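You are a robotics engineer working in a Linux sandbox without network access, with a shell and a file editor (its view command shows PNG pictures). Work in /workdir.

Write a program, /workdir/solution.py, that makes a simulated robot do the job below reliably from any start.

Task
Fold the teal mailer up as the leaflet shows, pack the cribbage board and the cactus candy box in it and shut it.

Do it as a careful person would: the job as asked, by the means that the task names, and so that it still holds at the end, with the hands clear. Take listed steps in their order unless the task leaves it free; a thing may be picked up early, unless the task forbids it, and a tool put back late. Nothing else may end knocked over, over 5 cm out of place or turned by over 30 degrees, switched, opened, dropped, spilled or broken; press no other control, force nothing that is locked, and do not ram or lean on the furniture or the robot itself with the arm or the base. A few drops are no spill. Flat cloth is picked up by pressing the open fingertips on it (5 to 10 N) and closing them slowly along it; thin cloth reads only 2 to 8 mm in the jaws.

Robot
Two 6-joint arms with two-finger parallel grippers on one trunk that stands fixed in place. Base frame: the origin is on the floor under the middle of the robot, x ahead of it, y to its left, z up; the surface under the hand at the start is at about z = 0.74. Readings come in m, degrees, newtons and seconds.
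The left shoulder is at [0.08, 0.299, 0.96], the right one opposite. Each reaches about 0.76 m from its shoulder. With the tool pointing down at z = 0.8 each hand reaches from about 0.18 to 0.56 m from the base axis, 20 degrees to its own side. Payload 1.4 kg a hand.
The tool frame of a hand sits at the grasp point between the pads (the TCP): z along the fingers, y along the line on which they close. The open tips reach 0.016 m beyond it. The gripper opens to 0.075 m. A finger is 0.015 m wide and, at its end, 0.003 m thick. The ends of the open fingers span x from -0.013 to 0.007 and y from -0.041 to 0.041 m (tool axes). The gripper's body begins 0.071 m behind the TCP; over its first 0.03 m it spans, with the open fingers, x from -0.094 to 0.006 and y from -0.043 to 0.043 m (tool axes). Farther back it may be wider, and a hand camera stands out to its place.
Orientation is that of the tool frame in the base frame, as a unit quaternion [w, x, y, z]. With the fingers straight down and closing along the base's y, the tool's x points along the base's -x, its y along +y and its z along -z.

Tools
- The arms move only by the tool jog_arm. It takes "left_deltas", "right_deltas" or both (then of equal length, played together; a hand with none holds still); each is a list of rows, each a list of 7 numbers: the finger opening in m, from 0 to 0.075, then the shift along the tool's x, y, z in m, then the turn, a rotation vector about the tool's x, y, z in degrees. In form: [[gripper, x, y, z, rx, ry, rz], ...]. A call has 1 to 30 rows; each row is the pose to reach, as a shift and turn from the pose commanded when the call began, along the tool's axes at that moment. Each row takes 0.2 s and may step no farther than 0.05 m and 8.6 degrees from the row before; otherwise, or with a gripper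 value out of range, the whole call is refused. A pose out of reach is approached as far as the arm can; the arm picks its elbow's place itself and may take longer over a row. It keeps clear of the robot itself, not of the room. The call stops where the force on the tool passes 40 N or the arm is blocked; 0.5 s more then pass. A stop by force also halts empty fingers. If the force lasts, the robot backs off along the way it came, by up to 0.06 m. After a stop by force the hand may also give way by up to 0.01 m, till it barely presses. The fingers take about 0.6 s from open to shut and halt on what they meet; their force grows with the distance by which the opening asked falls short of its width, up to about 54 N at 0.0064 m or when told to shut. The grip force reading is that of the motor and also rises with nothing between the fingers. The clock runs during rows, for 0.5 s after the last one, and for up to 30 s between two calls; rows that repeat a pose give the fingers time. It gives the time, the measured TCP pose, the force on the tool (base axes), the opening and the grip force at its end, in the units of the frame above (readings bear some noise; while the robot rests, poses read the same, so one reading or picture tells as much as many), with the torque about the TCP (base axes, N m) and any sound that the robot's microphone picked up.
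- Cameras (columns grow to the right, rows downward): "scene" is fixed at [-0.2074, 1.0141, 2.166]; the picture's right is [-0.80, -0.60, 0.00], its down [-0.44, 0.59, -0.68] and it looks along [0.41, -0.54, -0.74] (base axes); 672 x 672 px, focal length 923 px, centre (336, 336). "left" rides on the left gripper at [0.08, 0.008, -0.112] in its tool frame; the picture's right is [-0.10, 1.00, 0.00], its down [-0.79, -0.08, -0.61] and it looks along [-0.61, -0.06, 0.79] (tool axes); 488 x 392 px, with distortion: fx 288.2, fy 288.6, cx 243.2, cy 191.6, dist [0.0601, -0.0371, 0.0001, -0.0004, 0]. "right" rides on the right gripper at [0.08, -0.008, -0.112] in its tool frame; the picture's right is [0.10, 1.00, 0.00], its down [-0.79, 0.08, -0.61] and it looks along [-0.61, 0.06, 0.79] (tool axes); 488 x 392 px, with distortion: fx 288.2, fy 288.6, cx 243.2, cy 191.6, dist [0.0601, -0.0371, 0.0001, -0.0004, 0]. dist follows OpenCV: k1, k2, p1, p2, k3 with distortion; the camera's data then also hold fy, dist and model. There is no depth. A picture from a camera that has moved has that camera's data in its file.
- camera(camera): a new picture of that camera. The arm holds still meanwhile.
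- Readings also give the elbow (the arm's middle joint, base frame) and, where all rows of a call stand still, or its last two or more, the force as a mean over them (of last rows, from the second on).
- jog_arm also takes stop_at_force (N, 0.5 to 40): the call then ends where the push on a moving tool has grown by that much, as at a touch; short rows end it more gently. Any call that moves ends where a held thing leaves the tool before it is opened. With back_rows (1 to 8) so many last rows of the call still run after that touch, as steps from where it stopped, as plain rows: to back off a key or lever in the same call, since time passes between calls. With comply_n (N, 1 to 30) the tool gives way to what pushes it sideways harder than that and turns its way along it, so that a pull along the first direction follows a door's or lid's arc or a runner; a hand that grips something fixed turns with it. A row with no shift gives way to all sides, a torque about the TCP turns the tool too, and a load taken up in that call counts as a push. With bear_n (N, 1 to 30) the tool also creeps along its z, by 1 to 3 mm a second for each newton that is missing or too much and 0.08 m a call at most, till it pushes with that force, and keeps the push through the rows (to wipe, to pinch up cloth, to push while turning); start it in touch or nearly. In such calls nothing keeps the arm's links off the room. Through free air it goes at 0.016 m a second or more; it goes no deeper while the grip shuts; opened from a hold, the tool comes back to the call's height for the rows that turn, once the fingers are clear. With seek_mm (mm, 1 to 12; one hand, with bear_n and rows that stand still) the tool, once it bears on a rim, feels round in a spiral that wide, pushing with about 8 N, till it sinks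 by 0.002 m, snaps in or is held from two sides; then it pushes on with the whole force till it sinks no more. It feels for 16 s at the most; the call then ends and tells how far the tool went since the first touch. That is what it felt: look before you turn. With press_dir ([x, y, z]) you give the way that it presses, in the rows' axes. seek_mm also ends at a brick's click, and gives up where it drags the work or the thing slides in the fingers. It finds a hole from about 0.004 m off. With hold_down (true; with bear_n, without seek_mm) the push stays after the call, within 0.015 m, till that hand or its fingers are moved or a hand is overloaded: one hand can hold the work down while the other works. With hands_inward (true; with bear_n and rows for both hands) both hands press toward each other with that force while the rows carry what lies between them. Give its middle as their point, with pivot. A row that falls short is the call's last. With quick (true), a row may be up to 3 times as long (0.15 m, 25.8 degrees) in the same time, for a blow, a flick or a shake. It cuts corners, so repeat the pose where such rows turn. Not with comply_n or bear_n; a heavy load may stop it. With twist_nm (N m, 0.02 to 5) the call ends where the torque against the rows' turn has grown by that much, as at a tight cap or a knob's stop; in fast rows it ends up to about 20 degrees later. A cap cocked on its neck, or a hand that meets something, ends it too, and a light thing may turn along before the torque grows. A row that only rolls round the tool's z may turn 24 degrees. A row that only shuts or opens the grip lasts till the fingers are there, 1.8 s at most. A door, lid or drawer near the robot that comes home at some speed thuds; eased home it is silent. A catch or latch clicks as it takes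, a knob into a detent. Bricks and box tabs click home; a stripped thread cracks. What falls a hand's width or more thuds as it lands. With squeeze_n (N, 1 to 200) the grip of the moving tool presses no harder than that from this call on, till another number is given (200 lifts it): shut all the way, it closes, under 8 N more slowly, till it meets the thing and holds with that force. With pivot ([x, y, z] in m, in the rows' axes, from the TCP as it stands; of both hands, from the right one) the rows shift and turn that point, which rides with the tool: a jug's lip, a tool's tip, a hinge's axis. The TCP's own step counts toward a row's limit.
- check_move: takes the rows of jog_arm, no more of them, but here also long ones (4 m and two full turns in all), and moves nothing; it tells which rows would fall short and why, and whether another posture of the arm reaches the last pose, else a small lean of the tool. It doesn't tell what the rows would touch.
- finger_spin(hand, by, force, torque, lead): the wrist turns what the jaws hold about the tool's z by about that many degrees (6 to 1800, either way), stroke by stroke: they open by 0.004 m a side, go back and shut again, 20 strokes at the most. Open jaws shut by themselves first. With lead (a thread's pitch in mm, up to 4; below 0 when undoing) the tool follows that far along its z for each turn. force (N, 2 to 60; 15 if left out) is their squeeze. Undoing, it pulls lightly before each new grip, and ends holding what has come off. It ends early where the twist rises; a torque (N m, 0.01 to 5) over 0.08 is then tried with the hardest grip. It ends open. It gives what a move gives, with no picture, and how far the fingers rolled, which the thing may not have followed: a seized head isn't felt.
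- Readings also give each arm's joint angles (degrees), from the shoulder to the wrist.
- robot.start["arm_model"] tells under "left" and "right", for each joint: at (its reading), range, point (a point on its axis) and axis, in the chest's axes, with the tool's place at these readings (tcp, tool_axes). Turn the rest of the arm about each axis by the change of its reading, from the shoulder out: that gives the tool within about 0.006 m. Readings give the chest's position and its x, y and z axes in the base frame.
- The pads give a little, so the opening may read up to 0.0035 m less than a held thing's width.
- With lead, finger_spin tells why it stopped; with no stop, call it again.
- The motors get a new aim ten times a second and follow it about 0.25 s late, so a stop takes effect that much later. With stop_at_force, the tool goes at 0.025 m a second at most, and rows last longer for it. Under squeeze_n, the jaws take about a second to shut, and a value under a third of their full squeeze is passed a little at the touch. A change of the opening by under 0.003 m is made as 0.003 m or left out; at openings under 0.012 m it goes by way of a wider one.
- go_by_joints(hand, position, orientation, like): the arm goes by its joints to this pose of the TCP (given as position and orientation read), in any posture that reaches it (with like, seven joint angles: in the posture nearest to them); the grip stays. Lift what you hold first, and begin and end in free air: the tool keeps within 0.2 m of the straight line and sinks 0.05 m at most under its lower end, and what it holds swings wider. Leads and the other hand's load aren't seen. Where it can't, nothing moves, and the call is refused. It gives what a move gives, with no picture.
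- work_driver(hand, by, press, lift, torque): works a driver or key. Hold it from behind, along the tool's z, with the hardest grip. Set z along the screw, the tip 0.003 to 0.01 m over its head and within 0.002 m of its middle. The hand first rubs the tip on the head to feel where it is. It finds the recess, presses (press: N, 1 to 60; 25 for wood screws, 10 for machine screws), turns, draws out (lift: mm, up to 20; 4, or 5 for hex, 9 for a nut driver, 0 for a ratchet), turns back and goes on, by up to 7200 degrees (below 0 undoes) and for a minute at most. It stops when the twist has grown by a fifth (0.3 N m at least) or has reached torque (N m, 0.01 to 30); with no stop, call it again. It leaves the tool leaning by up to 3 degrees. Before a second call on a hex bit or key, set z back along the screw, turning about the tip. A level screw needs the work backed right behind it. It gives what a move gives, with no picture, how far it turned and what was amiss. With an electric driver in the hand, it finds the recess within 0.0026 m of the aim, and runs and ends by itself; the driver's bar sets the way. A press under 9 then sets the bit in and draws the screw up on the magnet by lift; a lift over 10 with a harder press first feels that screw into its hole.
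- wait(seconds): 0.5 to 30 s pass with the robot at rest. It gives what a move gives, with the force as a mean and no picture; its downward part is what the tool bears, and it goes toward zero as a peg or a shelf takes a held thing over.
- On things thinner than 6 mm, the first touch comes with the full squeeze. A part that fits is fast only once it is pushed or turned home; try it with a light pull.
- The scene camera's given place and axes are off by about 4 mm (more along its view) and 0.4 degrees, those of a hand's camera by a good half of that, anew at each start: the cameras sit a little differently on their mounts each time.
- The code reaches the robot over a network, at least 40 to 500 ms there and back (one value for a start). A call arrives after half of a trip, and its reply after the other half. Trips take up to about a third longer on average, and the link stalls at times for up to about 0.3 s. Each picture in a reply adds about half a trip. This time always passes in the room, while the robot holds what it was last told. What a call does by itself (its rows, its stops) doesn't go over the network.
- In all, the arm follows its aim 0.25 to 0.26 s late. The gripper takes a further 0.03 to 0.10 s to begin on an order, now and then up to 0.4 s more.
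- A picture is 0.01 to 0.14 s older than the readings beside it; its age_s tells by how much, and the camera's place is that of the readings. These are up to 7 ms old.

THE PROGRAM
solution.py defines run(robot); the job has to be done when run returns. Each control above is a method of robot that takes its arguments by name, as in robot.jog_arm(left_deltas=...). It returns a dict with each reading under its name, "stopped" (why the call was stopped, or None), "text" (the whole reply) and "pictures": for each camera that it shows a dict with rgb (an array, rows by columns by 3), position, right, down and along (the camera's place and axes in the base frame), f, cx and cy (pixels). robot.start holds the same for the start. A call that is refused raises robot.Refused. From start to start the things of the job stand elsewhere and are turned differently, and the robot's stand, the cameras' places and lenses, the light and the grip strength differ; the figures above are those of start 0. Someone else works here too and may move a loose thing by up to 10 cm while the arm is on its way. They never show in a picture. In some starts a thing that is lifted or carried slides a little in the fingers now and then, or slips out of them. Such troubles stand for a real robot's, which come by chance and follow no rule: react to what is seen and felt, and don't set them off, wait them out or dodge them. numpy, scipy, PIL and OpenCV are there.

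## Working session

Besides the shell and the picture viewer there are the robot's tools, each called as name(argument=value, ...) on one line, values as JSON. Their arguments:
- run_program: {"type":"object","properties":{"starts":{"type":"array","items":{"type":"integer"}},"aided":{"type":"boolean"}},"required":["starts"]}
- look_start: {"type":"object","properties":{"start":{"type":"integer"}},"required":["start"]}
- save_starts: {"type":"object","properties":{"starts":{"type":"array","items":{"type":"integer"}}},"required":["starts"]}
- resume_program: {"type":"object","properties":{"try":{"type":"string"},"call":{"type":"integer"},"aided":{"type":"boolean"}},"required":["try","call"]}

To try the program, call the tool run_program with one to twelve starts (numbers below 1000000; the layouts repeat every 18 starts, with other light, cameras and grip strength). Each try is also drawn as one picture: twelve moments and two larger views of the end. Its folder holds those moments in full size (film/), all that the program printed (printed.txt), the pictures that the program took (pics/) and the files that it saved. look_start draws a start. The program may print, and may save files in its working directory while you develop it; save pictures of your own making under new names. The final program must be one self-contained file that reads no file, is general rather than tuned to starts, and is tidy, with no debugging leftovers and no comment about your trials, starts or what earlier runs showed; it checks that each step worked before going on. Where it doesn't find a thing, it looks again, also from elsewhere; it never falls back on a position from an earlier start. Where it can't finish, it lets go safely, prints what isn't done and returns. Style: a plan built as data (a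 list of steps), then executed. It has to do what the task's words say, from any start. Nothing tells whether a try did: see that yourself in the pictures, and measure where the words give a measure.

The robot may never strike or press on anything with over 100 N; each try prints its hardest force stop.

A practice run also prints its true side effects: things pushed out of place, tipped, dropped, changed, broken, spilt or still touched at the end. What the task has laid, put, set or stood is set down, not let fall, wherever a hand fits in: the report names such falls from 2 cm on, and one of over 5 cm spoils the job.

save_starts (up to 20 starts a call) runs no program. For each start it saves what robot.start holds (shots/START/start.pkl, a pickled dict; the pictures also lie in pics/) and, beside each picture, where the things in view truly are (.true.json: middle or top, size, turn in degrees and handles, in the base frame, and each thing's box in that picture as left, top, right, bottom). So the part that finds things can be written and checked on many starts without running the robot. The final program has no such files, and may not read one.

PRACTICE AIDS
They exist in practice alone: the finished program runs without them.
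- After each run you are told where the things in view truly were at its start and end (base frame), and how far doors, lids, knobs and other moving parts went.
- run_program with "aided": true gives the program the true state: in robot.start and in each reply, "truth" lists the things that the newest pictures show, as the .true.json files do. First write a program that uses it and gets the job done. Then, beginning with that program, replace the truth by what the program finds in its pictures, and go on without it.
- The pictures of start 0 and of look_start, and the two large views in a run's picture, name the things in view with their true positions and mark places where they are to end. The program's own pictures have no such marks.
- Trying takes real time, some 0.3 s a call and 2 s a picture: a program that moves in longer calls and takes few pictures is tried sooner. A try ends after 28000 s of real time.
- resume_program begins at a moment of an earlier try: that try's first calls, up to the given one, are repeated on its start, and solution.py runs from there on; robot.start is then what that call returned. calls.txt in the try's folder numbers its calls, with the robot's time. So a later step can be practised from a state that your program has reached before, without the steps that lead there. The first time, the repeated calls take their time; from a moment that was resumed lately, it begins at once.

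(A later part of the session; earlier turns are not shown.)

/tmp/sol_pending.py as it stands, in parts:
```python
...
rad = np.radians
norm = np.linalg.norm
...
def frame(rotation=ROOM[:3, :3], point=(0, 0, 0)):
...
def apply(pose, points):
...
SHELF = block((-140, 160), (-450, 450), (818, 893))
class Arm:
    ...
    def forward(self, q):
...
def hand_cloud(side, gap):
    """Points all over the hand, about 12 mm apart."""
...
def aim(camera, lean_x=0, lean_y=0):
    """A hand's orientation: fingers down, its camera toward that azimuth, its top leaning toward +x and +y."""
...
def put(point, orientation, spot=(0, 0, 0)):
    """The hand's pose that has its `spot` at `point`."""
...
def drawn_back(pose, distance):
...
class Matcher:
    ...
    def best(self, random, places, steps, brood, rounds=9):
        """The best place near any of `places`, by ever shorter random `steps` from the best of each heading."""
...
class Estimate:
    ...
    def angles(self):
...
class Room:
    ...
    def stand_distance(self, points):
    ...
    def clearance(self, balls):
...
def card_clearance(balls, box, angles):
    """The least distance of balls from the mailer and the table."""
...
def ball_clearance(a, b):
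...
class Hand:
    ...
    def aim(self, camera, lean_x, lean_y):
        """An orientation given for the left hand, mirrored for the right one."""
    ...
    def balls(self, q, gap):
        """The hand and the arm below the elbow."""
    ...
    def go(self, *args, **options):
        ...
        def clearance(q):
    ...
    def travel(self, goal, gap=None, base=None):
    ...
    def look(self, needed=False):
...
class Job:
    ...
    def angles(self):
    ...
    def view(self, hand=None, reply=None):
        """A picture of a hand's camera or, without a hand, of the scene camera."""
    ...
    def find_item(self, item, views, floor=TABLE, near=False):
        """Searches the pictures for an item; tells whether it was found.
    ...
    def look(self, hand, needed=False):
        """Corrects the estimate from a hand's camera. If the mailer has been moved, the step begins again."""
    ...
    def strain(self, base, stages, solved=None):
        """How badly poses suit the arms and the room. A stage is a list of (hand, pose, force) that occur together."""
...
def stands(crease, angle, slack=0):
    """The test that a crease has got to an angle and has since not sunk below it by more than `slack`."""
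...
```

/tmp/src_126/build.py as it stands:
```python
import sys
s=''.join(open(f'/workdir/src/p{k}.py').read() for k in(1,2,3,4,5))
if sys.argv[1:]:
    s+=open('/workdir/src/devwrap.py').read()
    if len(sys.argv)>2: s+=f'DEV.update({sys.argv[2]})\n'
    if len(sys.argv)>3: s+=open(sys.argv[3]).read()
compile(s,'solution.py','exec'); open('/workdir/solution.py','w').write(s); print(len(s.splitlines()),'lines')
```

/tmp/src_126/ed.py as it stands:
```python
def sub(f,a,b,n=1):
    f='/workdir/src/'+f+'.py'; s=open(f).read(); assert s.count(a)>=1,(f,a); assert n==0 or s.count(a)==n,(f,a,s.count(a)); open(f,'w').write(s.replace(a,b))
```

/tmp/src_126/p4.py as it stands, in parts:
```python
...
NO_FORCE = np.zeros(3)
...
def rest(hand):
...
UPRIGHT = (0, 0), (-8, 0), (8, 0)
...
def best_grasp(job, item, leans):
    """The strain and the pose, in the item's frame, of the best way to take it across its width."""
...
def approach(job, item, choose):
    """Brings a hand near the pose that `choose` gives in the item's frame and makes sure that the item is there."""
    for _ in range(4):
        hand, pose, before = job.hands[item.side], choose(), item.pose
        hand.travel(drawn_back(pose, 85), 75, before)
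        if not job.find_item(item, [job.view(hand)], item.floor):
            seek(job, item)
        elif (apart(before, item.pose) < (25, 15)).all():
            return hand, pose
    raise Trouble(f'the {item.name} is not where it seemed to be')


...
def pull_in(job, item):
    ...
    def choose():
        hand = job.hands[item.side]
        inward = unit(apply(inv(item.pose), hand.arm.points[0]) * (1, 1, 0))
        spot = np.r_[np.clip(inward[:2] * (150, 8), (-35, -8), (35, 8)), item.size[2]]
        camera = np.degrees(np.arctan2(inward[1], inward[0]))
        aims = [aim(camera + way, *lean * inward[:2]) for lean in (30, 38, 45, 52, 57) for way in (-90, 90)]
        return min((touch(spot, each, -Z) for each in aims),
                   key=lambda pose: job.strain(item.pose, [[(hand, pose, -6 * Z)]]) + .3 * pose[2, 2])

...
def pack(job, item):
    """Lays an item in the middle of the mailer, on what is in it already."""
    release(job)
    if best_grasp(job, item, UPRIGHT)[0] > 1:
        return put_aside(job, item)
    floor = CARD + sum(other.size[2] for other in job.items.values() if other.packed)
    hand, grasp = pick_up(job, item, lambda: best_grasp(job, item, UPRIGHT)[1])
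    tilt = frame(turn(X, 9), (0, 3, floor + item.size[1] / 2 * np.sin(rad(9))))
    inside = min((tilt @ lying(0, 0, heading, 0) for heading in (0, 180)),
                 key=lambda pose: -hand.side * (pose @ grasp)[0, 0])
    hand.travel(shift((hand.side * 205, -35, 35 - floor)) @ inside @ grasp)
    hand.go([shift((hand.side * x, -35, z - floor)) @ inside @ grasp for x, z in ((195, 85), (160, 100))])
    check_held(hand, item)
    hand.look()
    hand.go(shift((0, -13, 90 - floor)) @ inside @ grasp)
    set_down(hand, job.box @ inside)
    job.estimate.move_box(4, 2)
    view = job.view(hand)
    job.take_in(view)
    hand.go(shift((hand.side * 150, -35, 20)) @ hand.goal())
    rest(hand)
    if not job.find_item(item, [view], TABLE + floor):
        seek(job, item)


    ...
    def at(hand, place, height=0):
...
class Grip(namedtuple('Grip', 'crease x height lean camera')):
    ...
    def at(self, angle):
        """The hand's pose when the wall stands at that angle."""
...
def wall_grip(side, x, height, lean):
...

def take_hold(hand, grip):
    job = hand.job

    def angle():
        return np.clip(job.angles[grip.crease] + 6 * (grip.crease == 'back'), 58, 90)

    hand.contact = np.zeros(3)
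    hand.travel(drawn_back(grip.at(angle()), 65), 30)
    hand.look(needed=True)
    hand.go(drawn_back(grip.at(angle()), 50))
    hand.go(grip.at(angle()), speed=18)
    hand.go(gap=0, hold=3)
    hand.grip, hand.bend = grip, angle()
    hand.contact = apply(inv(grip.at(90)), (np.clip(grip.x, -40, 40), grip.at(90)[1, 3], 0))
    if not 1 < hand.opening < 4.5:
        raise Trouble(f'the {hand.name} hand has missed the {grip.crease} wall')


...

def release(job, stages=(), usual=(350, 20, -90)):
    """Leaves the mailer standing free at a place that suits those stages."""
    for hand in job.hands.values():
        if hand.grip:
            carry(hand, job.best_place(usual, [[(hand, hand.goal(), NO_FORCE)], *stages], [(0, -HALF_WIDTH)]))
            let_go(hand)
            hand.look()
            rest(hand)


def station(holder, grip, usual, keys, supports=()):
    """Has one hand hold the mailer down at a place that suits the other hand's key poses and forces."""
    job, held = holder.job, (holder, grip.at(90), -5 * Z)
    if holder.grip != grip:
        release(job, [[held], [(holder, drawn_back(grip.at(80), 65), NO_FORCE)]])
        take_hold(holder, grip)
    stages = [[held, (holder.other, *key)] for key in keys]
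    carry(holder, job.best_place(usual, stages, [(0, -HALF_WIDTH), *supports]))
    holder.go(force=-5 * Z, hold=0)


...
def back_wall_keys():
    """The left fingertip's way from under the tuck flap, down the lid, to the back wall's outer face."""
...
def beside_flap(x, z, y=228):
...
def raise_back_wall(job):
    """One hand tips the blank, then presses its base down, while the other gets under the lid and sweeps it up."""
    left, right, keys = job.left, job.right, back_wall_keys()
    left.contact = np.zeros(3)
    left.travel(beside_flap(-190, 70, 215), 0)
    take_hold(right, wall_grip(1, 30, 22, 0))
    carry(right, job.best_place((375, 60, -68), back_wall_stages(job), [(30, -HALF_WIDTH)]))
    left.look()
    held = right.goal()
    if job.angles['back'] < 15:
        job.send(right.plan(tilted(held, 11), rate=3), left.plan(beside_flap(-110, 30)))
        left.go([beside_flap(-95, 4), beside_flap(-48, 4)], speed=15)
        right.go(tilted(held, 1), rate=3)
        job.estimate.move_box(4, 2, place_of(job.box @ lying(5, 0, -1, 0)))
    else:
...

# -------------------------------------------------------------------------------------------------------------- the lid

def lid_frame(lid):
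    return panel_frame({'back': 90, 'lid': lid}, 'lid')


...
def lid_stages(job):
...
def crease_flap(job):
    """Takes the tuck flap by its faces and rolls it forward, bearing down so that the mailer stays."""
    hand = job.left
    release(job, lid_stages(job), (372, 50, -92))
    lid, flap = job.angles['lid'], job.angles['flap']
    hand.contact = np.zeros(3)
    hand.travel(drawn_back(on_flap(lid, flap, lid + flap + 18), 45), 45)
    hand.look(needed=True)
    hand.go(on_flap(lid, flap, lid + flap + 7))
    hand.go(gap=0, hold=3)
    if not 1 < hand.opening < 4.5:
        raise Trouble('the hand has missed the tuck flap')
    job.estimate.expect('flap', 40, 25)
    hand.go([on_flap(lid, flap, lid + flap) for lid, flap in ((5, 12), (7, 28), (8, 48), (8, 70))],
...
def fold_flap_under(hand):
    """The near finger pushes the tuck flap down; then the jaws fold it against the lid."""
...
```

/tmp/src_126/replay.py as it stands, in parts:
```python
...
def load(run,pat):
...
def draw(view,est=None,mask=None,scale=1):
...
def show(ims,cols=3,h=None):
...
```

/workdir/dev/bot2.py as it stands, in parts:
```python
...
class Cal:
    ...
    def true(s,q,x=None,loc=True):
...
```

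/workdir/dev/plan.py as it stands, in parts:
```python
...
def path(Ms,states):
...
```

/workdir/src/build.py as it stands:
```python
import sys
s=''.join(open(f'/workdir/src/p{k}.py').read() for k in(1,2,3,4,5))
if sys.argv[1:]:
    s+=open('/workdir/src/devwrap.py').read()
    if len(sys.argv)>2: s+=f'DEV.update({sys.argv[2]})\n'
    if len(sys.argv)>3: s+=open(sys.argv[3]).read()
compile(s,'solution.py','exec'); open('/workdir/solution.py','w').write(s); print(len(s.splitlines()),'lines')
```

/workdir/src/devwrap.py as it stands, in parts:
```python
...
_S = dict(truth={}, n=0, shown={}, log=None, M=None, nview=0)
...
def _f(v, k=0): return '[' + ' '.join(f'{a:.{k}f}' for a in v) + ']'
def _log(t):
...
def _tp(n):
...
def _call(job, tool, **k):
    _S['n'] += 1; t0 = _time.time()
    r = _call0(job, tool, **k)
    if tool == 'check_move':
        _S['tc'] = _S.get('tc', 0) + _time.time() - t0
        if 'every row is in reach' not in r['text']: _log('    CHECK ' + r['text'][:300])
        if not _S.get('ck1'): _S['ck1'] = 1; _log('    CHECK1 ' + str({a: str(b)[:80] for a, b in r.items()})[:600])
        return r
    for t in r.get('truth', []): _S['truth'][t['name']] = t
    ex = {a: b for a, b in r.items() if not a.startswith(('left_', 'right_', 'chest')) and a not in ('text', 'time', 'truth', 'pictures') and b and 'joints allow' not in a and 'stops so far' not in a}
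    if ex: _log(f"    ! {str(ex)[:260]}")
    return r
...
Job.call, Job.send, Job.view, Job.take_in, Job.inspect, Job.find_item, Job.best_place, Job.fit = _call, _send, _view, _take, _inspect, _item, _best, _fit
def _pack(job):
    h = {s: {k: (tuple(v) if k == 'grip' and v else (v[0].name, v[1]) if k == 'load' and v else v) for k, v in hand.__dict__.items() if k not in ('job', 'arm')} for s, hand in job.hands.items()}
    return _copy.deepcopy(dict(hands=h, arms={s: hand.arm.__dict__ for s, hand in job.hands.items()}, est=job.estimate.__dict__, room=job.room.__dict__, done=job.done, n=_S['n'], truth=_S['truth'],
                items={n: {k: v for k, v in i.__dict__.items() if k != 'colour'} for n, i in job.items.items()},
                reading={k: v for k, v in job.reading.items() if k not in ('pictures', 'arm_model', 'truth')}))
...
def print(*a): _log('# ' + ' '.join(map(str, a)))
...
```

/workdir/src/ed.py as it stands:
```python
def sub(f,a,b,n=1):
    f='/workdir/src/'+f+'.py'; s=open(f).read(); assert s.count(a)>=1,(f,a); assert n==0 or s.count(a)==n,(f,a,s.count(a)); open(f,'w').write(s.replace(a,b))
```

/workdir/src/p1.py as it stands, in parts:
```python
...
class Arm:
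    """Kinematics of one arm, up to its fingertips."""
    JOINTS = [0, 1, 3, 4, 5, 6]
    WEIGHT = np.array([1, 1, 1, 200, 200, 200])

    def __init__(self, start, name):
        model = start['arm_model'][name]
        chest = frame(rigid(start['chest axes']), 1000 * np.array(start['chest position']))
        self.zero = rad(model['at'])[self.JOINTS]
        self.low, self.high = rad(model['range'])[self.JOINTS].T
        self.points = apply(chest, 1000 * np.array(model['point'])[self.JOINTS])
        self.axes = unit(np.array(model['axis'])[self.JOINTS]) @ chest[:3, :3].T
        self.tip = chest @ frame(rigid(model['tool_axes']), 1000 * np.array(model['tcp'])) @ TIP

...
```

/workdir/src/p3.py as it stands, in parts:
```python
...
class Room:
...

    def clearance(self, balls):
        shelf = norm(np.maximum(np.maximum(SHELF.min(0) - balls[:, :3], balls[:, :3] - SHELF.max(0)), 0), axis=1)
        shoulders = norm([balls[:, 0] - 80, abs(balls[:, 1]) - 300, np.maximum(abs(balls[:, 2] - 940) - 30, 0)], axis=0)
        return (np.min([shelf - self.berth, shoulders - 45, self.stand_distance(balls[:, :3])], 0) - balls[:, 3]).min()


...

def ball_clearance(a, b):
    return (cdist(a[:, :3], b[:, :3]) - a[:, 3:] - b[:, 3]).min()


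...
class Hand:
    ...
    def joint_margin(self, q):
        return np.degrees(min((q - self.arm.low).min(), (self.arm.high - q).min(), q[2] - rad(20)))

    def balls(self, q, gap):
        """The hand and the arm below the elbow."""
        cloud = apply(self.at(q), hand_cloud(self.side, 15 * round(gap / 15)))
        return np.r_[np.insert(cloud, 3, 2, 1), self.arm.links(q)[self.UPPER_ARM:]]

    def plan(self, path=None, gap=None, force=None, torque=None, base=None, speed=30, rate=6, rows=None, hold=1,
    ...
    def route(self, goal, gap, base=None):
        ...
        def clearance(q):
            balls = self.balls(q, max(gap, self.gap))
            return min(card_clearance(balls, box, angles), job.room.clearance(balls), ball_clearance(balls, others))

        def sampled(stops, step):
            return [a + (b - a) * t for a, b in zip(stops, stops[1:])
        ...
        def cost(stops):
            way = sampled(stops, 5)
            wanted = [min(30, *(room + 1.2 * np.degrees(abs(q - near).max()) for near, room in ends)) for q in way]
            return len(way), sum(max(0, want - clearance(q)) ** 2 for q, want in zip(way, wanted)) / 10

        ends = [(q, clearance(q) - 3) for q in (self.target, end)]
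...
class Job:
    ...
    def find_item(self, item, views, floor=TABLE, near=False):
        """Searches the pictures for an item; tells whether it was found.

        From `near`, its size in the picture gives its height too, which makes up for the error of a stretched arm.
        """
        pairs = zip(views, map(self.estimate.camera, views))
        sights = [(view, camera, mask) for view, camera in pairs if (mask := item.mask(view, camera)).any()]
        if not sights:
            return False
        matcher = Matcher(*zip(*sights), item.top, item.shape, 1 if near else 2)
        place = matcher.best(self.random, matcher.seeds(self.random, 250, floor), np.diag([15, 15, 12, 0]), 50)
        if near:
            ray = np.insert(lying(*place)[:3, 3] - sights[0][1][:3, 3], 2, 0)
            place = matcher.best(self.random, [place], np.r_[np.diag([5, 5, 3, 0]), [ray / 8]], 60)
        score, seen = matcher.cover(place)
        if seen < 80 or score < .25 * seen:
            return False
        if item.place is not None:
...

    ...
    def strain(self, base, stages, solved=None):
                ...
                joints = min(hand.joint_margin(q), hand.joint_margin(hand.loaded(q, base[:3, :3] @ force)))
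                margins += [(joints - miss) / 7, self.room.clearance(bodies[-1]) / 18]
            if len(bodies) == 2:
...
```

```bash
cd /workdir; cat > /tmp/ed1.py <<'E'
exec(open('/workdir/src/ed.py').read())
# (a) elbow never straight
sub('p1', """        self.low, self.high = rad(model['range'])[self.JOINTS].T
""", """        self.low, self.high = rad(model['range'])[self.JOINTS].T
        self.low[2] = self.STRAIGHTEST_ELBOW
""")
sub('p1', """    WEIGHT = np.array([1, 1, 1, 200, 200, 200])
""", """    WEIGHT = np.array([1, 1, 1, 200, 200, 200])
    STRAIGHTEST_ELBOW = rad(20)
""")
sub('p3', "np.degrees(min((q - self.arm.low).min(), (self.arm.high - q).min(), q[2] - rad(20)))", "np.degrees(np.min([q - self.arm.low, self.arm.high - q]))")
# (b) near fit with a dead band
sub('p3', """            place = matcher.best(self.random, [place], np.r_[np.diag([5, 5, 3, 0]), [ray / 8]], 60)
""", """            free = matcher.best(self.random, [place], np.r_[np.diag([5, 5, 3, 0]), [ray / 8]], 60)
            place = free if abs(free[3] - floor) > 11 else place
""")
sub('p4', "if not job.find_item(item, [job.view(hand)], item.floor):", "if not job.find_item(item, [job.view(hand)], item.floor, near=True):")
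# (c) read pose too
sub('p3', '''    def balls(self, q, gap):
        """The hand and the arm below the elbow."""
        cloud = apply(self.at(q), hand_cloud(self.side, 15 * round(gap / 15)))
        return np.r_[np.insert(cloud, 3, 2, 1), self.arm.links(q)[self.UPPER_ARM:]]
''', '''    def balls(self, q, gap):
        """The hand and the arm below the elbow: where they truly are, and where the robot takes them to be."""
        cloud, links = hand_cloud(self.side, 15 * round(gap / 15)), self.arm.links(q)[self.UPPER_ARM:]
        return [np.r_[np.insert(apply(pose, cloud), 3, 2, 1), links] for pose in (self.at(q), self.arm.forward(q))]
''')
sub('p3', '''            balls = self.balls(q, max(gap, self.gap))
            return min(card_clearance(balls, box, angles), job.room.clearance(balls), ball_clearance(balls, others))
''', '''            balls = self.balls(q, max(gap, self.gap))
            return np.array([card_clearance(balls[0], box, angles), job.room.clearance(*balls),
                             ball_clearance(balls, others)])
''')
sub('p3', '''            wanted = [min(30, *(room + 1.2 * np.degrees(abs(q - near).max()) for near, room in ends)) for q in way]
            return len(way), sum(max(0, want - clearance(q)) ** 2 for q, want in zip(way, wanted)) / 10
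''', '''            wanted = np.min([[room + 1.2 * np.degrees(abs(q - near).max()) for q in way] for near, room in ends], 0)
            return len(way), (np.maximum(np.minimum(wanted, 30) - [clearance(q) for q in way], 0) ** 2).sum() / 10
''')
sub('p3', '''    def clearance(self, balls):
        shelf = norm(np.maximum(np.maximum(SHELF.min(0) - balls[:, :3], balls[:, :3] - SHELF.max(0)), 0), axis=1)
        shoulders = norm([balls[:, 0] - 80, abs(balls[:, 1]) - 300, np.maximum(abs(balls[:, 2] - 940) - 30, 0)], axis=0)
        return (np.min([shelf - self.berth, shoulders - 45, self.stand_distance(balls[:, :3])], 0) - balls[:, 3]).min()
''', '''    def clearance(self, true, read):
        """The least distance of an arm's balls from the stand and from the robot's body."""
        points, radii = np.r_[true, read][:, :3], np.r_[true, read][:, 3]
        shelf = norm(points - np.clip(points, SHELF.min(0), SHELF.max(0)), axis=1) - self.berth
        shoulders = norm(abs(points) - np.clip(points, (80, 300, 910), (80, 300, 970)), axis=1) - 45
        return min((np.minimum(shelf, shoulders) - radii).min(), (self.stand_distance(true[:, :3]) - true[:, 3]).min())
''')
sub('p3', '''def ball_clearance(a, b):
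    return (cdist(a[:, :3], b[:, :3]) - a[:, 3:] - b[:, 3]).min()
''', '''def ball_clearance(one, other):
    """The least distance between two arms, as they are or as they are read."""
    return min((cdist(a[:, :3], b[:, :3]) - a[:, 3:] - b[:, 3]).min() for a, b in zip(one, other))
''')
sub('p3', "self.room.clearance(bodies[-1]) / 18", "self.room.clearance(*bodies[-1]) / 18")
# (e) fetch
sub('p4', '''def release(job, stages=(), usual=(350, 20, -90)):
    """Leaves the mailer standing free at a place that suits those stages."""
    for hand in job.hands.values():
''', '''def grip_stages(hand, grip):
    return [[(hand, grip.at(90), -5 * Z)], [(hand, drawn_back(grip.at(80), 65), NO_FORCE)]]


def fetch(job):
    """Takes the front wall in the way that is easiest where the mailer now stands."""
    options = [(hand, wall_grip(hand.side, x, 42, lean))
               for hand in job.hands.values() for x in (40, -30) for lean in (35, 18, 0)]
    hand, grip = min(options, key=lambda option: job.strain(job.box, grip_stages(*option)))
    rest(hand.other)
    take_hold(hand, grip)


def release(job, stages, usual=(350, 20, -90)):
    """Leaves the mailer standing free at a place that suits those stages."""
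    if not (job.left.grip or job.right.grip) and job.strain(job.box, stages) > .8:
        fetch(job)
    for hand in job.hands.values():
''')
sub('p4', """        release(job, [[held], [(holder, drawn_back(grip.at(80), 65), NO_FORCE)]])
""", """        release(job, grip_stages(holder, grip))
""")
sub('p4', """    job = hand.job
    release(job)
    take_hold(hand, grip)
""", """    job = hand.job
    release(job, grip_stages(hand, grip))
    take_hold(hand, grip)
""")
sub('p4', """    hand = job.left
    release(job)
    fold_flap_under(hand)
""", """    hand = job.left
    release(job, lid_stages(job), LID_PLACE)
    fold_flap_under(hand)
""")
sub('p4', "release(job, lid_stages(job), (372, 50, -92))", "release(job, lid_stages(job), LID_PLACE)")
sub('p4', """def lid_frame(lid):
""", """LID_PLACE = 372, 50, -92


def lid_frame(lid):
""")
sub('p4', """-- the lid


LID_PLACE""", """-- the lid

LID_PLACE""") if "-- the lid\n\n\nLID_PLACE" in open('/workdir/src/p4.py').read() else None
sub('p4', '''    release(job)
    if best_grasp(job, item, UPRIGHT)[0] > 1:
''', '''    hand = job.hands[item.side]
    release(job, [[(hand, put((0, 0, z), hand.aim(180, 0, -9)), NO_FORCE)] for z in (10, 90)])
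    if best_grasp(job, item, UPRIGHT)[0] > 1:
''')
sub('p4', """    left, right, keys = job.left, job.right, back_wall_keys()
    left.contact = np.zeros(3)
    left.travel(beside_flap(-190, 70, 215), 0)
    take_hold(right, wall_grip(1, 30, 22, 0))
""", """    left, right, keys, grip = job.left, job.right, back_wall_keys(), wall_grip(1, 30, 22, 0)
    release(job, grip_stages(right, grip))
    left.contact = np.zeros(3)
    left.travel(beside_flap(-190, 70, 215), 0)
    take_hold(right, grip)
""")
# (f) entry on the wall's own plane
sub('p4', '''def take_hold(hand, grip):
    job = hand.job

    def angle():
        return np.clip(job.angles[grip.crease] + 6 * (grip.crease == 'back'), 58, 90)

    hand.contact = np.zeros(3)
    hand.travel(drawn_back(grip.at(angle()), 65), 30)
    hand.look(needed=True)
    hand.go(drawn_back(grip.at(angle()), 50))
    hand.go(grip.at(angle()), speed=18)
''', '''def take_hold(hand, grip):
    """The fingertips come down along the wall as it stands; the hand may be steeper, and then lifts it a little."""
    job = hand.job

    def angle():
        return np.clip(job.angles[grip.crease] + 6 * (grip.crease == 'back'), 58, 90)

    def astride_wall(back):
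        return frame(grip.at(angle())[:3, :3], apply(grip.at(job.angles[grip.crease]), -back * Z))

    hand.contact = np.zeros(3)
    hand.travel(astride_wall(65), 30)
    hand.look(needed=True)
    hand.go(astride_wall(50))
    hand.go([astride_wall(10), grip.at(angle())], speed=20)
''')
E
python3 /tmp/ed1.py; grep -n "the lid$" -A4 src/p4.py; grep -n "clearance(\|\.balls(" src/*.py
```

```text
853:# -------------------------------------------------------------------------------------------------------------- the lid
854-
855-LID_PLACE = 372, 50, -92
856-
857-
src/dry.py:23:            B={h:h.balls(Q[h] if not h.force.any() else h.target,G[h]) for h in Q}
src/dry.py:26:                s.note('joint'+h.name[0],h.joint_margin(Q[h]),2); s.note('room'+h.name[0],j.room.clearance(B[h]),10)
src/dry.py:27:                if free: s.note('card'+h.name[0],card_clearance(B[h],j.box,j.angles),6)
src/dry.py:28:            s.note('hands',ball_clearance(*B.values()),6)
src/h_probe.py:14:    _log(f"{tag} row {k} {m.group(2)[-16:]} short {m.group(3)} tip{_f(poses[k][:3, 3])} shelf {sh.min():.0f} at{_f(b[sh.argmin()])} room {job.room.clearance(b):.0f} other {D.min():.0f} {_f(apply(inv(poses[k]), b[i, :3]))}{_f(apply(inv(o.sent), ob[j, :3]))}")
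src/p3.py:148:    def clearance(self, true, read):
src/p3.py:156:def card_clearance(balls, box, angles):
src/p3.py:165:def ball_clearance(one, other):
src/p3.py:292:        others, box, angles = self.other.balls(self.other.target, self.other.gap), job.box, job.angles
src/p3.py:294:        def clearance(q):
src/p3.py:295:            balls = self.balls(q, max(gap, self.gap))
src/p3.py:296:            return np.array([card_clearance(balls[0], box, angles), job.room.clearance(*balls),
src/p3.py:297:                             ball_clearance(balls, others)])
src/p3.py:306:            return len(way), (np.maximum(np.minimum(wanted, 30) - [clearance(q) for q in way], 0) ** 2).sum() / 10
src/p3.py:308:        ends = [(q, clearance(q) - 3) for q in (self.target, end)]
src/p3.py:582:                bodies.append(hand.balls(q, 15))
src/p3.py:584:                margins += [(joints - miss) / 7, self.room.clearance(*bodies[-1]) / 18]
src/p3.py:586:                margins.append((ball_clearance(*bodies) - self.room.berth) / 12)
```

```bash
cd /workdir; cat > /tmp/ed2.py <<'E'
exec(open('/workdir/src/ed.py').read())
sub('p4', "if not (job.left.grip or job.right.grip) and job.strain(job.box, stages) > .8:", "if not (job.left.grip or job.right.grip) and job.angles['lid'] < 30 and job.strain(job.box, stages) > .8:")
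sub('devwrap', "def _pack(job):", """_release0 = release
def release(job, stages, *a):
    if not (job.left.grip or job.right.grip): _log(f'    free strain {job.strain(job.box, stages):.2f}')
    _release0(job, stages, *a)
def _pack(job):""")
E
python3 /tmp/ed2.py; python3 src/build.py dev "halt=12"
```

```text
2502 lines
```

resume_program(try="127_start100", call=964, aided=true)

```text
start 100: the program ran to its end; ended at 1380 s after 191 calls; force stops 0; side effects: none; picture: runs/130_start100/film.png
truly, at the start (base frame, m): teal mailer middle [0.47, 0.033, 0.741], turned 47.0 degrees; cribbage board middle [0.316, 0.357, 0.748], turned -155.0 degrees; teal mailer inside top [0.467, 0.036, 0.743], turned 47.0 degrees; cactus candy box middle [0.323, -0.207, 0.749], turned 82.0 degrees; teal mailer left inner wall middle [0.342, -0.105, 0.741], turned to -0.0 degrees (shut 90.0, open 0.0); teal mailer left wall top middle [0.365, -0.081, 0.741], turned to -0.0 degrees (shut 90.0, open 0.0); teal mailer left outer wall middle [0.388, -0.055, 0.741], turned to -0.0 degrees (shut 90.0, open 0.0); teal mailer left back ear middle [0.337, 0.01, 0.741], turned to 0.0 degrees (shut 90.0, open 0.0); teal mailer left front ear middle [0.457, -0.101, 0.741], turned to -0.0 degrees (shut 90.0, open 0.0); teal mailer left lid wing middle [0.281, 0.071, 0.741], turned to 0.0 degrees (shut 90.0, open 0.0); teal mailer back wall middle [0.408, 0.09, 0.741], turned to -0.0 degrees (shut 90.0, open 0.0); teal mailer front wall middle [0.53, -0.023, 0.741], turned to 0.0 degrees (shut 90.0, open 0.0); teal mailer lid middle [0.349, 0.145, 0.741], turned to -0.0 degrees (shut 90.0, open 0.0); mailer leaflet middle [0.579, -0.329, 0.873], turned -84.0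 degrees; teal mailer tuck flap middle [0.292, 0.197, 0.741], turned to -0.0 degrees (shut 90.0, open 0.0); teal mailer right back ear middle [0.483, 0.168, 0.741], turned to 0.0 degrees (shut 90.0, open 0.0)
truly, at the end (base frame, m): teal mailer left wall top middle [0.362, 0.131, 0.804], turned to 93.4 degrees (shut 90.0, open 0.0); teal mailer left outer wall middle [0.363, 0.134, 0.773], turned to 89.6 degrees (shut 90.0, open 0.0); teal mailer left inner wall middle [0.362, 0.127, 0.773], turned to 86.0 degrees (shut 90.0, open 0.0); teal mailer left lid wing middle [0.364, 0.122, 0.779], turned to 90.8 degrees (shut 90.0, open 0.0); teal mailer lid middle [0.361, 0.046, 0.802], turned to 91.4 degrees (shut 90.0, open 0.0); teal mailer front wall middle [0.308, 0.047, 0.773], turned to 89.2 degrees (shut 90.0, open 0.0); teal mailer tuck flap middle [0.312, 0.047, 0.772], turned to 88.2 degrees (shut 90.0, open 0.0); teal mailer right wall top middle [0.358, -0.039, 0.805], turned to 90.2 degrees (shut 90.0, open 0.0); mailer leaflet middle [0.587, -0.377, 0.873], turned -78.0 degrees; teal mailer right outer wall middle [0.358, -0.043, 0.773], turned to 89.6 degrees (shut 90.0, open 0.0); teal mailer right inner wall middle [0.358, -0.036, 0.774], turned to 89.1 degrees (shut 90.0, open 0.0); teal mailer right lid wing middle [0.36, -0.031, 0.779], turned to 89.6 degrees (shut 90.0, open 0.0); teal mailer back wall middle [0.411, 0.045, 0.773], turned to 91.2 degrees (shut 90.0, open 0.0)
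truly, parts that move: teal mailer left inner wall turns from 90 (shut) to 0 (open) degrees: -0 at the start, -0.1 to 110.6 on the way, 86 at the end; teal mailer left wall top turns from 90 (shut) to 0 (open) degrees: -0 at the start, -0 to 99.5 on the way, 93.4 at the end; teal mailer left outer wall turns from 90 (shut) to 0 (open) degrees: -0 at the start, -0 to 90.4 on the way, 89.6 at the end; teal mailer left back ear turns from 90 (shut) to 0 (open) degrees: 0 at the start, -6.3 to 144.3 on the way, 89.5 at the end; teal mailer left front ear turns from 90 (shut) to 0 (open) degrees: -0 at the start, -4.7 to 158.2 on the way, 89.4 at the end; teal mailer left lid wing turns from 90 (shut) to 0 (open) degrees: 0 at the start, -0.1 to 153.5 on the way, 90.8 at the end; teal mailer back wall turns from 90 (shut) to 0 (open) degrees: -0 at the start, -0 to 138.6 on the way, 91.2 at the end; teal mailer front wall turns from 90 (shut) to 0 (open) degrees: 0 at the start, 0 to 138.2 on the way, 89.2 at the end
DONE
box[361 50 -91] err[1 4 -0] fr=89 ba=93 li=91 fl=88 lfe=90 lbe=90 lo=90 lt=86(93) li=91(86) lw=91 rfe=90 rbe=90 ro=89 rt=86(90) ri=91 rw=92
```

```bash
cd /workdir; ./sm 130; grep -n "strain" runs/130_start100/log.txt; cat > /tmp/lf.py <<'E'
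import sys,glob,pickle,numpy as np
for d in sorted(sum([glob.glob(f'/workdir/runs/{a}*') for a in sys.argv[1:]],[])):
    last=None; out=[]
    for f in sorted(glob.glob(d+'/looks/*.pkl'),key=lambda f:int(f.split('/')[-1].split('_')[0])):
        try: t=pickle.load(open(f,'rb'))['truth'].get('mailer leaflet')
        except Exception as e: continue
        if t is None: continue
        p=np.r_[1000*np.array(t['centre'][:2]),t['yaw']]
        if last is None or abs(p-last).max()>1.5: out.append(f.split('/')[-1][:4]+str(p.round().astype(int).tolist())); last=p
    print(d.split('/')[-1],*out)
E
python3 /tmp/lf.py 127 130 125 123
```

```text
130_start100 t=1380 real=213 cpu=38 fLw964 b969 fRw1026 btf1075 sl1115 E1155
4:    free strain 6.32
13:    place [350 20 -90] usual (350, 20, -90) strain 0.00
27:    place [338 82 -109] usual (325, 79, -114) strain 0.00
44:    place [350 20 -90] usual (350, 20, -90) strain 0.00
58:    place [340 -84 -65] usual (335, -85, -64) strain 0.00
75:    place [372 50 -92] usual (372, 50, -92) strain 0.00
99:    free strain 0.00
123_start32 017_[722, -321, -89]
123_start33 017_[595, -424, -91]
123_start34 017_[597, -375, -89]
123_start35 017_[585, -295, -90]
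123_start36 017_[739, -325, -90]
123_start41 017_[568, -353, -84] 418_[573, -390, -79]
123_start45 017_[668, -452, -90]
123_start47 017_[589, -425, -90]
125_start54 017_[739, -325, -90]
125_start55 017_[694, -424, -83]
125_start56 017_[589, -275, -90]
125_start57 017_[577, -320, -93]
125_start58 017_[613, -265, -84]
125_start59 017_[568, -353, -84] 464_[571, -388, -79]
125_start60 017_[645, -300, -84]
125_start61 017_[680, -230, -85]
125_start62 017_[572, -360, -95] 637_[580, -371, -95]
125_start63 017_[668, -452, -90]
125_start64 017_[579, -329, -84] 327_[583, -339, -84] 468_[583, -378, -77] 699_[590, -374, -79]
125_start65 017_[589, -425, -90]
127_start100 017_[579, -329, -84] 320_[584, -337, -84] 487_[587, -377, -78]
127_start103 017_[669, -336, -92]
127_start104 017_[722, -321, -89]
130_start100 969_[587, -377, -78]
```

```bash
cd /workdir; W=150 ./lg 127_start100 290 322; echo; W=150 ./lg 127_start100 468 490; echo;  W=150 ./lg 125_start62 618 640
```

```text
290 LOOK lr 322/347 l[0 -10 0] r[0 -9 0] box[424 92 -59] err[1 4 1] fr=58 lfe=3
  inspect fr58>58 322/347 | fr35>58 321/346
== make the front wall stay up | call 290 t=278 real=182 cpu=27 chk=24 | box[424 92 -59] err[1 4 1] fr=58 lfe=3
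292 take_hold |l[-46 -95 71] e[0 0 -1] F[-1 0 1] g30.6/0 
293 LOOK l 128/135 l[0 1 0] box[423 92 -59] err[0 4 1] fr=58 lfe=3
295 take_hold |l[-43 -87 58] e[-1 0 -2] F[0 0 0] g30.6/0 
297 take_hold |l[-26 -61 19] e[4 1 1] F[-1 -1 0] g30.6/0 
299 take_hold |l[-25 -61 19] e[5 1 1] F[-1 0 0] g2.1/51 
  place [372 80 -65] usual (375, 60, -68) strain 0.00
301 carry |l[-25 -50 1] e[5 0 1] F[1 0 1] g2.1/51 
303 carry |l[-49 -92 1] e[3 6 1] F[0 -1 1] g2.1/51 M[376 81 -65 0] fr=88
304 LOOK l 80/92 l[2 -4 0] box[374 85 -64] err[-2 4 1] fr=90 lfe=3
306 overbend |l[-29 -50 6] e[-1 5 2] F[-1 -1 3] g2.1/51 fr=138 lfe=-3 rfe=-3
309 overbend |l[-26 -54 2] e[2 1 2] F[1 0 0] g2.1/51 M[372 80 -65 0] fr=84
311 let_go |l[-26 -54 2] e[2 1 2] F[1 1 -1] g30.1/0 
313 let_go |l[-45 -60 68] e[0 1 1] F[1 0 -1] g30.1/0 
315 LOOK lr 281/302 l[1 1 0] r[3 6 0] box[373 84 -65] err[1 4 0] fr=81 lfe=3(-1)
  inspect fr81>81 281/302 | fr60>81 283/370
== raise the back wall | call 315 t=319 real=205 cpu=30 chk=26 | box[373 84 -65] err[1 4 0] fr=81 lfe=3(-1)
317 raise_back_wall |l[-188 215 74] e[0 1 1] F[0 -1 1] 
319 take_hold |r[27 -65 88] e[-3 0 1] F[1 -2 0] g30.1/0 
320 LOOK r 75/76 r[-2 0 0] box[373 84 -65] err[1 4 0] fr=81 lfe=3(-1)
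322 take_hold |r[30 -64 73] e[1 -2 0] F[-1 1 0] g30.1/0 

468 LOOK rls 361/406 l[3 -3 1] r[2 -2 -1] box[379 -28 -83] err[1 4 0] fr=88 ba=70 fl=3(-0) lbe=-3 rfe=88 rbe=90(86) rw=8
  inspect rfe88>88 360/406 | rfe60>88 361/405 | rfe30>30 342/417 | rfe0>-2 365/455
470 rest |r[270 -124 191] e[1 0 0] F[0 0 0] 
== roll the right side wall over | call 470 t=552 real=386 cpu=60 chk=52 | box[379 -28 -83] err[1 4 0] fr=88 ba=70 fl=3(-0) lbe=-3 rfe=88 rbe=90(86) r
  place [350 20 -90] usual (350, 20, -90) strain 0.00
472 carry |l[-34 -50 -4] e[-5 1 -3] F[0 0 1] g2.2/50 
474 carry |l[-88 -70 -3] e[-3 0 -3] F[1 0 0] g2.2/51 M[345 11 -91 1] 
475 LOOK l 61/101 l[-2 1 -1] box[348 17 -91] err[3 6 0] fr=88 ba=71 fl=3(-0) lbe=-3 rfe=88 rbe=83 rw=7
477 let_go |l[-33 -51 -4] e[-2 0 -3] F[1 0 -1] g2.2/51 
479 let_go |l[-33 -51 -4] e[-2 0 -2] F[1 1 0] g30.2/0 fr=82
481 let_go |l[-69 -50 57] e[0 0 0] F[1 0 0] g30.2/0 
482 LOOK l 114/143 l[-1 0 1] box[348 16 -91] err[2 5 0] fr=83 ba=71 rfe=91(88) rbe=89(86) rw=6
484 rest |l[-291 -69 154] e[2 -3 0] F[0 0 -1] g30.2/0 
486 take_hold |l[-142 74 94] e[-1 1 1] F[0 -2 0] g30.2/0 
487 LOOK l 130/131 l[-4 3 -1] box[348 14 -91] err[2 3 0] fr=83 ba=71 rbe=87 rw=6
489 take_hold |l[-133 70 81] e[1 0 1] F[0 2 -1] g30.2/0 

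618 rest |l[-270 -106 194] e[1 0 3] F[1 0 -1] g25.5/0 
== press the left tab home | call 618 t=663 real=770 cpu=91 chk=107 | box[375 32 -94] err[3 1 0] fr=89 ba=89 fl=4(-0) lfe=88 lbe=79(90) lt=97(80) li=1
  place [350 20 -90] usual (350, 20, -90) strain 0.00
620 carry |r[37 -49 -1] e[-1 -2 1] F[1 0 3] g2.6/58 
622 carry |r[55 -67 0] e[-1 1 2] F[-1 1 4] g2.6/58 M[350 19 -90 1] 
623 LOOK r 85/93 r[0 -4 -1] box[353 21 -89] err[3 2 1] fr=89 ba=89 fl=3(-0) lfe=88 lbe=79(90) lt=95(80) li=107(100) lw=2 ro=88 rt=88(91) ri=91(88) rw=
625 let_go |r[38 -52 -1] e[0 -1 2] F[0 0 0] g2.6/58 
627 let_go |r[38 -52 -1] e[0 -1 2] F[-1 1 0] g29.6/0 
629 let_go |r[78 -56 55] e[0 -4 0] F[-1 -1 -1] g29.6/0 
630 LOOK r 101/123 r[2 -1 0] box[355 21 -91] err[7 3 -1] fr=89 ba=89 li=3(-0) fl=3(-0) lfe=88 lbe=78(90) lt=84(80) li=109(100) lw=6(1) rt=88(91) ri=91
632 rest |r[332 -82 159] e[0 2 2] F[0 0 -2] g29.6/0 
634 press_tab |l[-80 1 105] e[0 1 0] F[0 -1 0] 
637 LOOK lrs 263/324 l[-3 6 0] r[-4 -5 1] box[351 20 -89] err[3 2 1] fr=89 ba=89 lfe=88 lbe=83(90) lt=61(80) li=105(100) rt=88(91) ri=91(88) rw=24
  inspect lo90>89 lt75>61 li105>105 263/324 | lo52>53 lt50>50 li62>62 167/286 | lo20>20 lt3>3 li3>3 169/331
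639 press_tab |l[-81 -1 81] e[-1 -1 1] F[0 1 0] 
  ! {'heard': 'click'}
```

```bash
cd /workdir; cat > /tmp/ed3.py <<'E'
exec(open('/workdir/src/ed.py').read())
sub('devwrap', """    for t in r.get('truth', []): _S['truth'][t['name']] = t
    ex =""", """    was = _tp('mailer leaflet')
    for t in r.get('truth', []): _S['truth'][t['name']] = t
    if any(t['name'] == 'mailer leaflet' for t in r.get('truth', [])):
        if was is not None and abs(_tp('mailer leaflet') - was).max() > 1: _log(f"    LEAFLET {_f(_tp('mailer leaflet') - was)} between {_S.get('lf')} and {_S['n']}")
        _S['lf'] = _S['n']
    ex =""")
E
python3 /tmp/ed3.py; sed -i "s/        elif 'BAD' in l:/        elif 'LEAFLET' in l: out.append('{'+l.strip()+'}')\n        elif 'BAD' in l:/" sm; cat > /tmp/e2.py <<'E'
exec(open('/workdir/src/replay.py').read())
job,vs,d=load('127_start100','468_insp'); print(job.room.__dict__, d['truth']['mailer leaflet'])
import json
print([ (t['name']) for t in json.load(open('/workdir/shots/10/pics/000_scene.true.json'))] if os.path.exists('/workdir/shots/10/pics/000_scene.true.json') else os.listdir('/workdir/shots/10'))
show([draw(v) for v in vs],3,500)
E
python3 /tmp/e2.py; W=130 ./lg 127_start100 381 468
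```

```text
{'front': 150, 'left': np.int64(570), 'right': -580, 'stand': array([ 465., -120.]), 'berth': 0} {'name': 'mailer leaflet', 'centre': [0.584, -0.337, 0.873], 'size': [0.42, 0.193, 0.265], 'yaw': -84.0, 'tilt': 0, 'foot_top_z': [0.74, 1.005]}
381 LOOK lr 278/302 l[-6 -9 -1] r[7 21 0] box[377 18 -88] err[1 3 0] fr=81 ba=81 rfe=-3
  inspect ba81>81 278/302 | ba60>64 222/355
== fold the right back ear in | call 381 t=419 real=267 cpu=38 chk=32 | box[377 18 -88] err[1 3 0] fr=81 ba=81 rfe=-3
385 take_hold |l[-91 -64 86] e[-1 1 -1] F[0 -1 1] g30.1/0 
386 LOOK l 141/166 l[-2 0 0] box[377 18 -88] err[1 3 0] fr=81 ba=81 rfe=-3
388 take_hold |l[-83 -64 71] e[-1 -1 -3] F[0 -1 0] g30.1/0 
390 take_hold |l[-53 -55 33] e[2 1 0] F[0 0 0] g30.1/0 
392 take_hold |l[-52 -54 34] e[3 3 1] F[-2 -1 0] g2.2/51 
  place [338 -40 -101] usual (350, -40, -98) strain 0.00
394 carry |l[-37 -48 0] e[3 3 0] F[-1 0 2] g2.2/51 
396 carry |l[8 -77 1] e[1 4 1] F[-1 0 1] g2.2/50 M[344 -40 -100 0] fr=89
397 LOOK l 85/115 l[3 0 1] box[341 -37 -99] err[-3 3 1] fr=90 ba=78 rfe=-3
399 station |l[-38 -48 0] e[0 4 0] F[-3 -1 4] g2.2/51 
401 fold_in |r[177 81 61] e[1 1 0] F[0 -1 0] 
402 LOOK r 209/230 r[-3 -2 0] box[343 -38 -100] err[-1 3 0] fr=90 ba=79 rfe=-3
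404 fold_in |r[119 77 21] e[0 0 2] F[1 0 2] 
406 fold_in |r[110 31 28] e[-3 -6 2] F[1 3 0] M[331 -35 -102 0] fr=92 ba=91 rbe=24 ro=0
408 fold_in |r[93 39 28] e[7 15 1] F[7 2 0] M[334 -31 -99 0] rw=6
410 fold_in |r[74 50 22] e[16 15 -2] F[3 2 -1] M[336 -25 -97 0] ba=84 rbe=64
413 fold_in |r[157 20 70] e[0 0 -1] F[0 0 -2] M[333 -27 -99 0] ba=80 rbe=36
416 LOOK rls 293/379 l[11 13 1] r[11 9 0] box[334 -25 -99] err[1 2 0] fr=90(93) ba=80 lbe=-2 rfe=-3 rbe=36 rw=7
  inspect rbe88>92 288/392 | rbe60>37 300/397 | rbe30>36 292/378 | rbe0>13 285/388
418 rest |r[288 -1 191] e[-1 -1 1] F[0 -1 1] 
== fold the right back ear in | call 418 t=476 real=314 cpu=48 chk=40 | box[334 -25 -99] err[1 2 0] fr=90(93) ba=80 lbe=-2 rfe=-3 
  place [350 -40 -98] usual (350, -40, -98) strain 0.00
420 carry |l[-31 -49 -2] e[-4 -6 -4] F[-1 -1 1] g2.2/51 M[334 -33 -100 0] 
422 carry |l[-20 -32 -2] e[-7 -7 -4] F[-2 -2 1] g2.2/51 M[350 -46 -99 0] 
423 LOOK l 54/70 l[-2 -2 -1] box[351 -43 -99] err[1 3 0] fr=90 ba=80 lbe=-2 rfe=-3 rbe=37 rw=7
425 station |l[-36 -52 -5] e[-8 -7 -5] F[-2 0 7] g2.2/51 
427 fold_in |r[178 51 64] e[0 -2 -1] F[-1 -1 1] 
428 LOOK r 246/280 r[-2 1 0] box[351 -43 -99] err[1 3 0] fr=90 ba=80 lbe=-3 rfe=-3 rbe=36 rw=7
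430 fold_in |r[121 53 25] e[-1 -1 1] F[0 0 1] 
432 fold_in |r[98 23 28] e[-2 -4 2] F[2 1 -1] rbe=76
434 fold_in |r[79 25 27] e[0 0 1] F[1 1 -1] ba=77 rbe=110
436 fold_in |r[58 37 26] e[0 3 2] F[1 -1 -1] ba=70 rbe=146
439 fold_in |r[156 20 70] e[0 0 -1] F[0 -1 -1] rbe=86
442 LOOK rls 440/487 l[0 1 1] r[0 1 -1] box[350 -44 -99] err[0 2 0] fr=90 ba=70 lbe=-3 rfe=-3 rbe=86 rw=7
  inspect rbe88>86 440/487 | rbe60>86 440/487 | rbe30>31 400/478 | rbe0>5 393/481
444 rest |r[272 -19 191] e[0 0 0] F[0 0 -1] 
== fold the right front ear in | call 444 t=512 real=347 cpu=53 chk=45 | box[350 -44 -99] err[0 3 0] fr=90 ba=70 lbe=-3 rfe=-3 rbe
  place [370 -29 -83] usual (360, -30, -78) strain 0.01
446 carry |l[-36 -51 -3] e[-7 -6 -4] F[0 -1 1] g2.2/51 
448 carry |l[-36 -34 -1] e[-2 -1 -2] F[0 2 1] g2.2/51 M[377 -35 -84 1] 
449 LOOK l 59/87 l[-4 -6 -3] box[376 -32 -83] err[-1 3 1] fr=90 ba=71 lbe=-3 rfe=-3 rbe=81(86) rw=8
451 station |l[-36 -51 -5] e[-3 0 -3] F[2 -1 5] g2.2/51 
453 fold_in |r[124 -106 83] e[0 -1 1] F[0 1 0] 
454 LOOK r 119/151 r[0 -1 -1] box[375 -31 -83] err[-2 4 1] fr=89 ba=71 lbe=-3 rfe=-3 rbe=82(86) rw=8
456 fold_in |r[112 -71 21] e[-1 2 0] F[0 -1 1] 
458 fold_in |r[113 -24 24] e[-5 0 3] F[0 -2 0] M[380 -32 -82 1] fr=89 rfe=45
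460 fold_in |r[87 -14 21] e[0 -1 0] F[1 0 1] rfe=94
462 fold_in |r[57 -25 23] e[0 -1 0] F[1 0 0] rfe=151
465 fold_in |r[137 -26 83] e[0 0 0] F[0 0 0] rfe=88
468 LOOK rls 361/406 l[3 -3 1] r[2 -2 -1] box[379 -28 -83] err[1 4 0] fr=88 ba=70 fl=3(-0) lbe=-3 rfe=88 rbe=90(86) rw=8
  inspect rfe88>88 360/406 | rfe60>88 361/405 | rfe30>30 342/417 | rfe0>-2 365/455Traceback (most recent call last):
  File "/tmp/e2.py", line 4, in <module>
    print([ (t['name']) for t in json.load(open('/workdir/shots/10/pics/000_scene.true.json'))] if os.path.exists('/workdir/shots/10/pics/000_scene.true.json') else os.listdir('/workdir/shots/10'))
             ~^^^^^^^^
TypeError: string indices must be integers, not 'str'
```

View /workdir/pics/m.png

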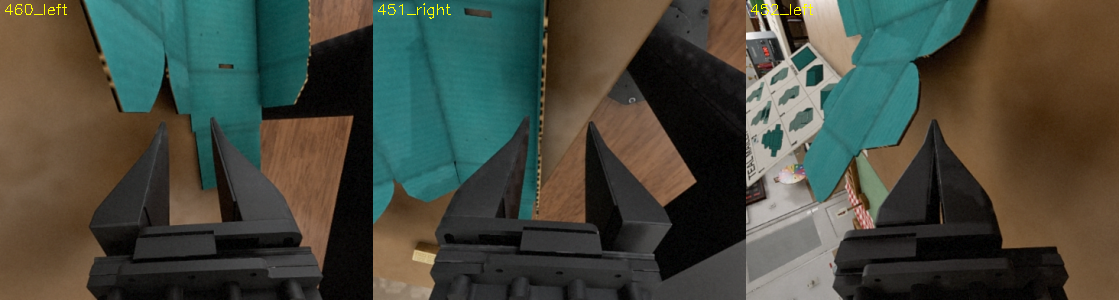

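```bash
cd /workdir; sed -i '/^print(\[ (t/d' /tmp/e2.py; python3 /tmp/e2.py >/dev/null; python3 src/build.py dev "halt=12, stop='press the right tab'"
```

```text
2506 lines
```

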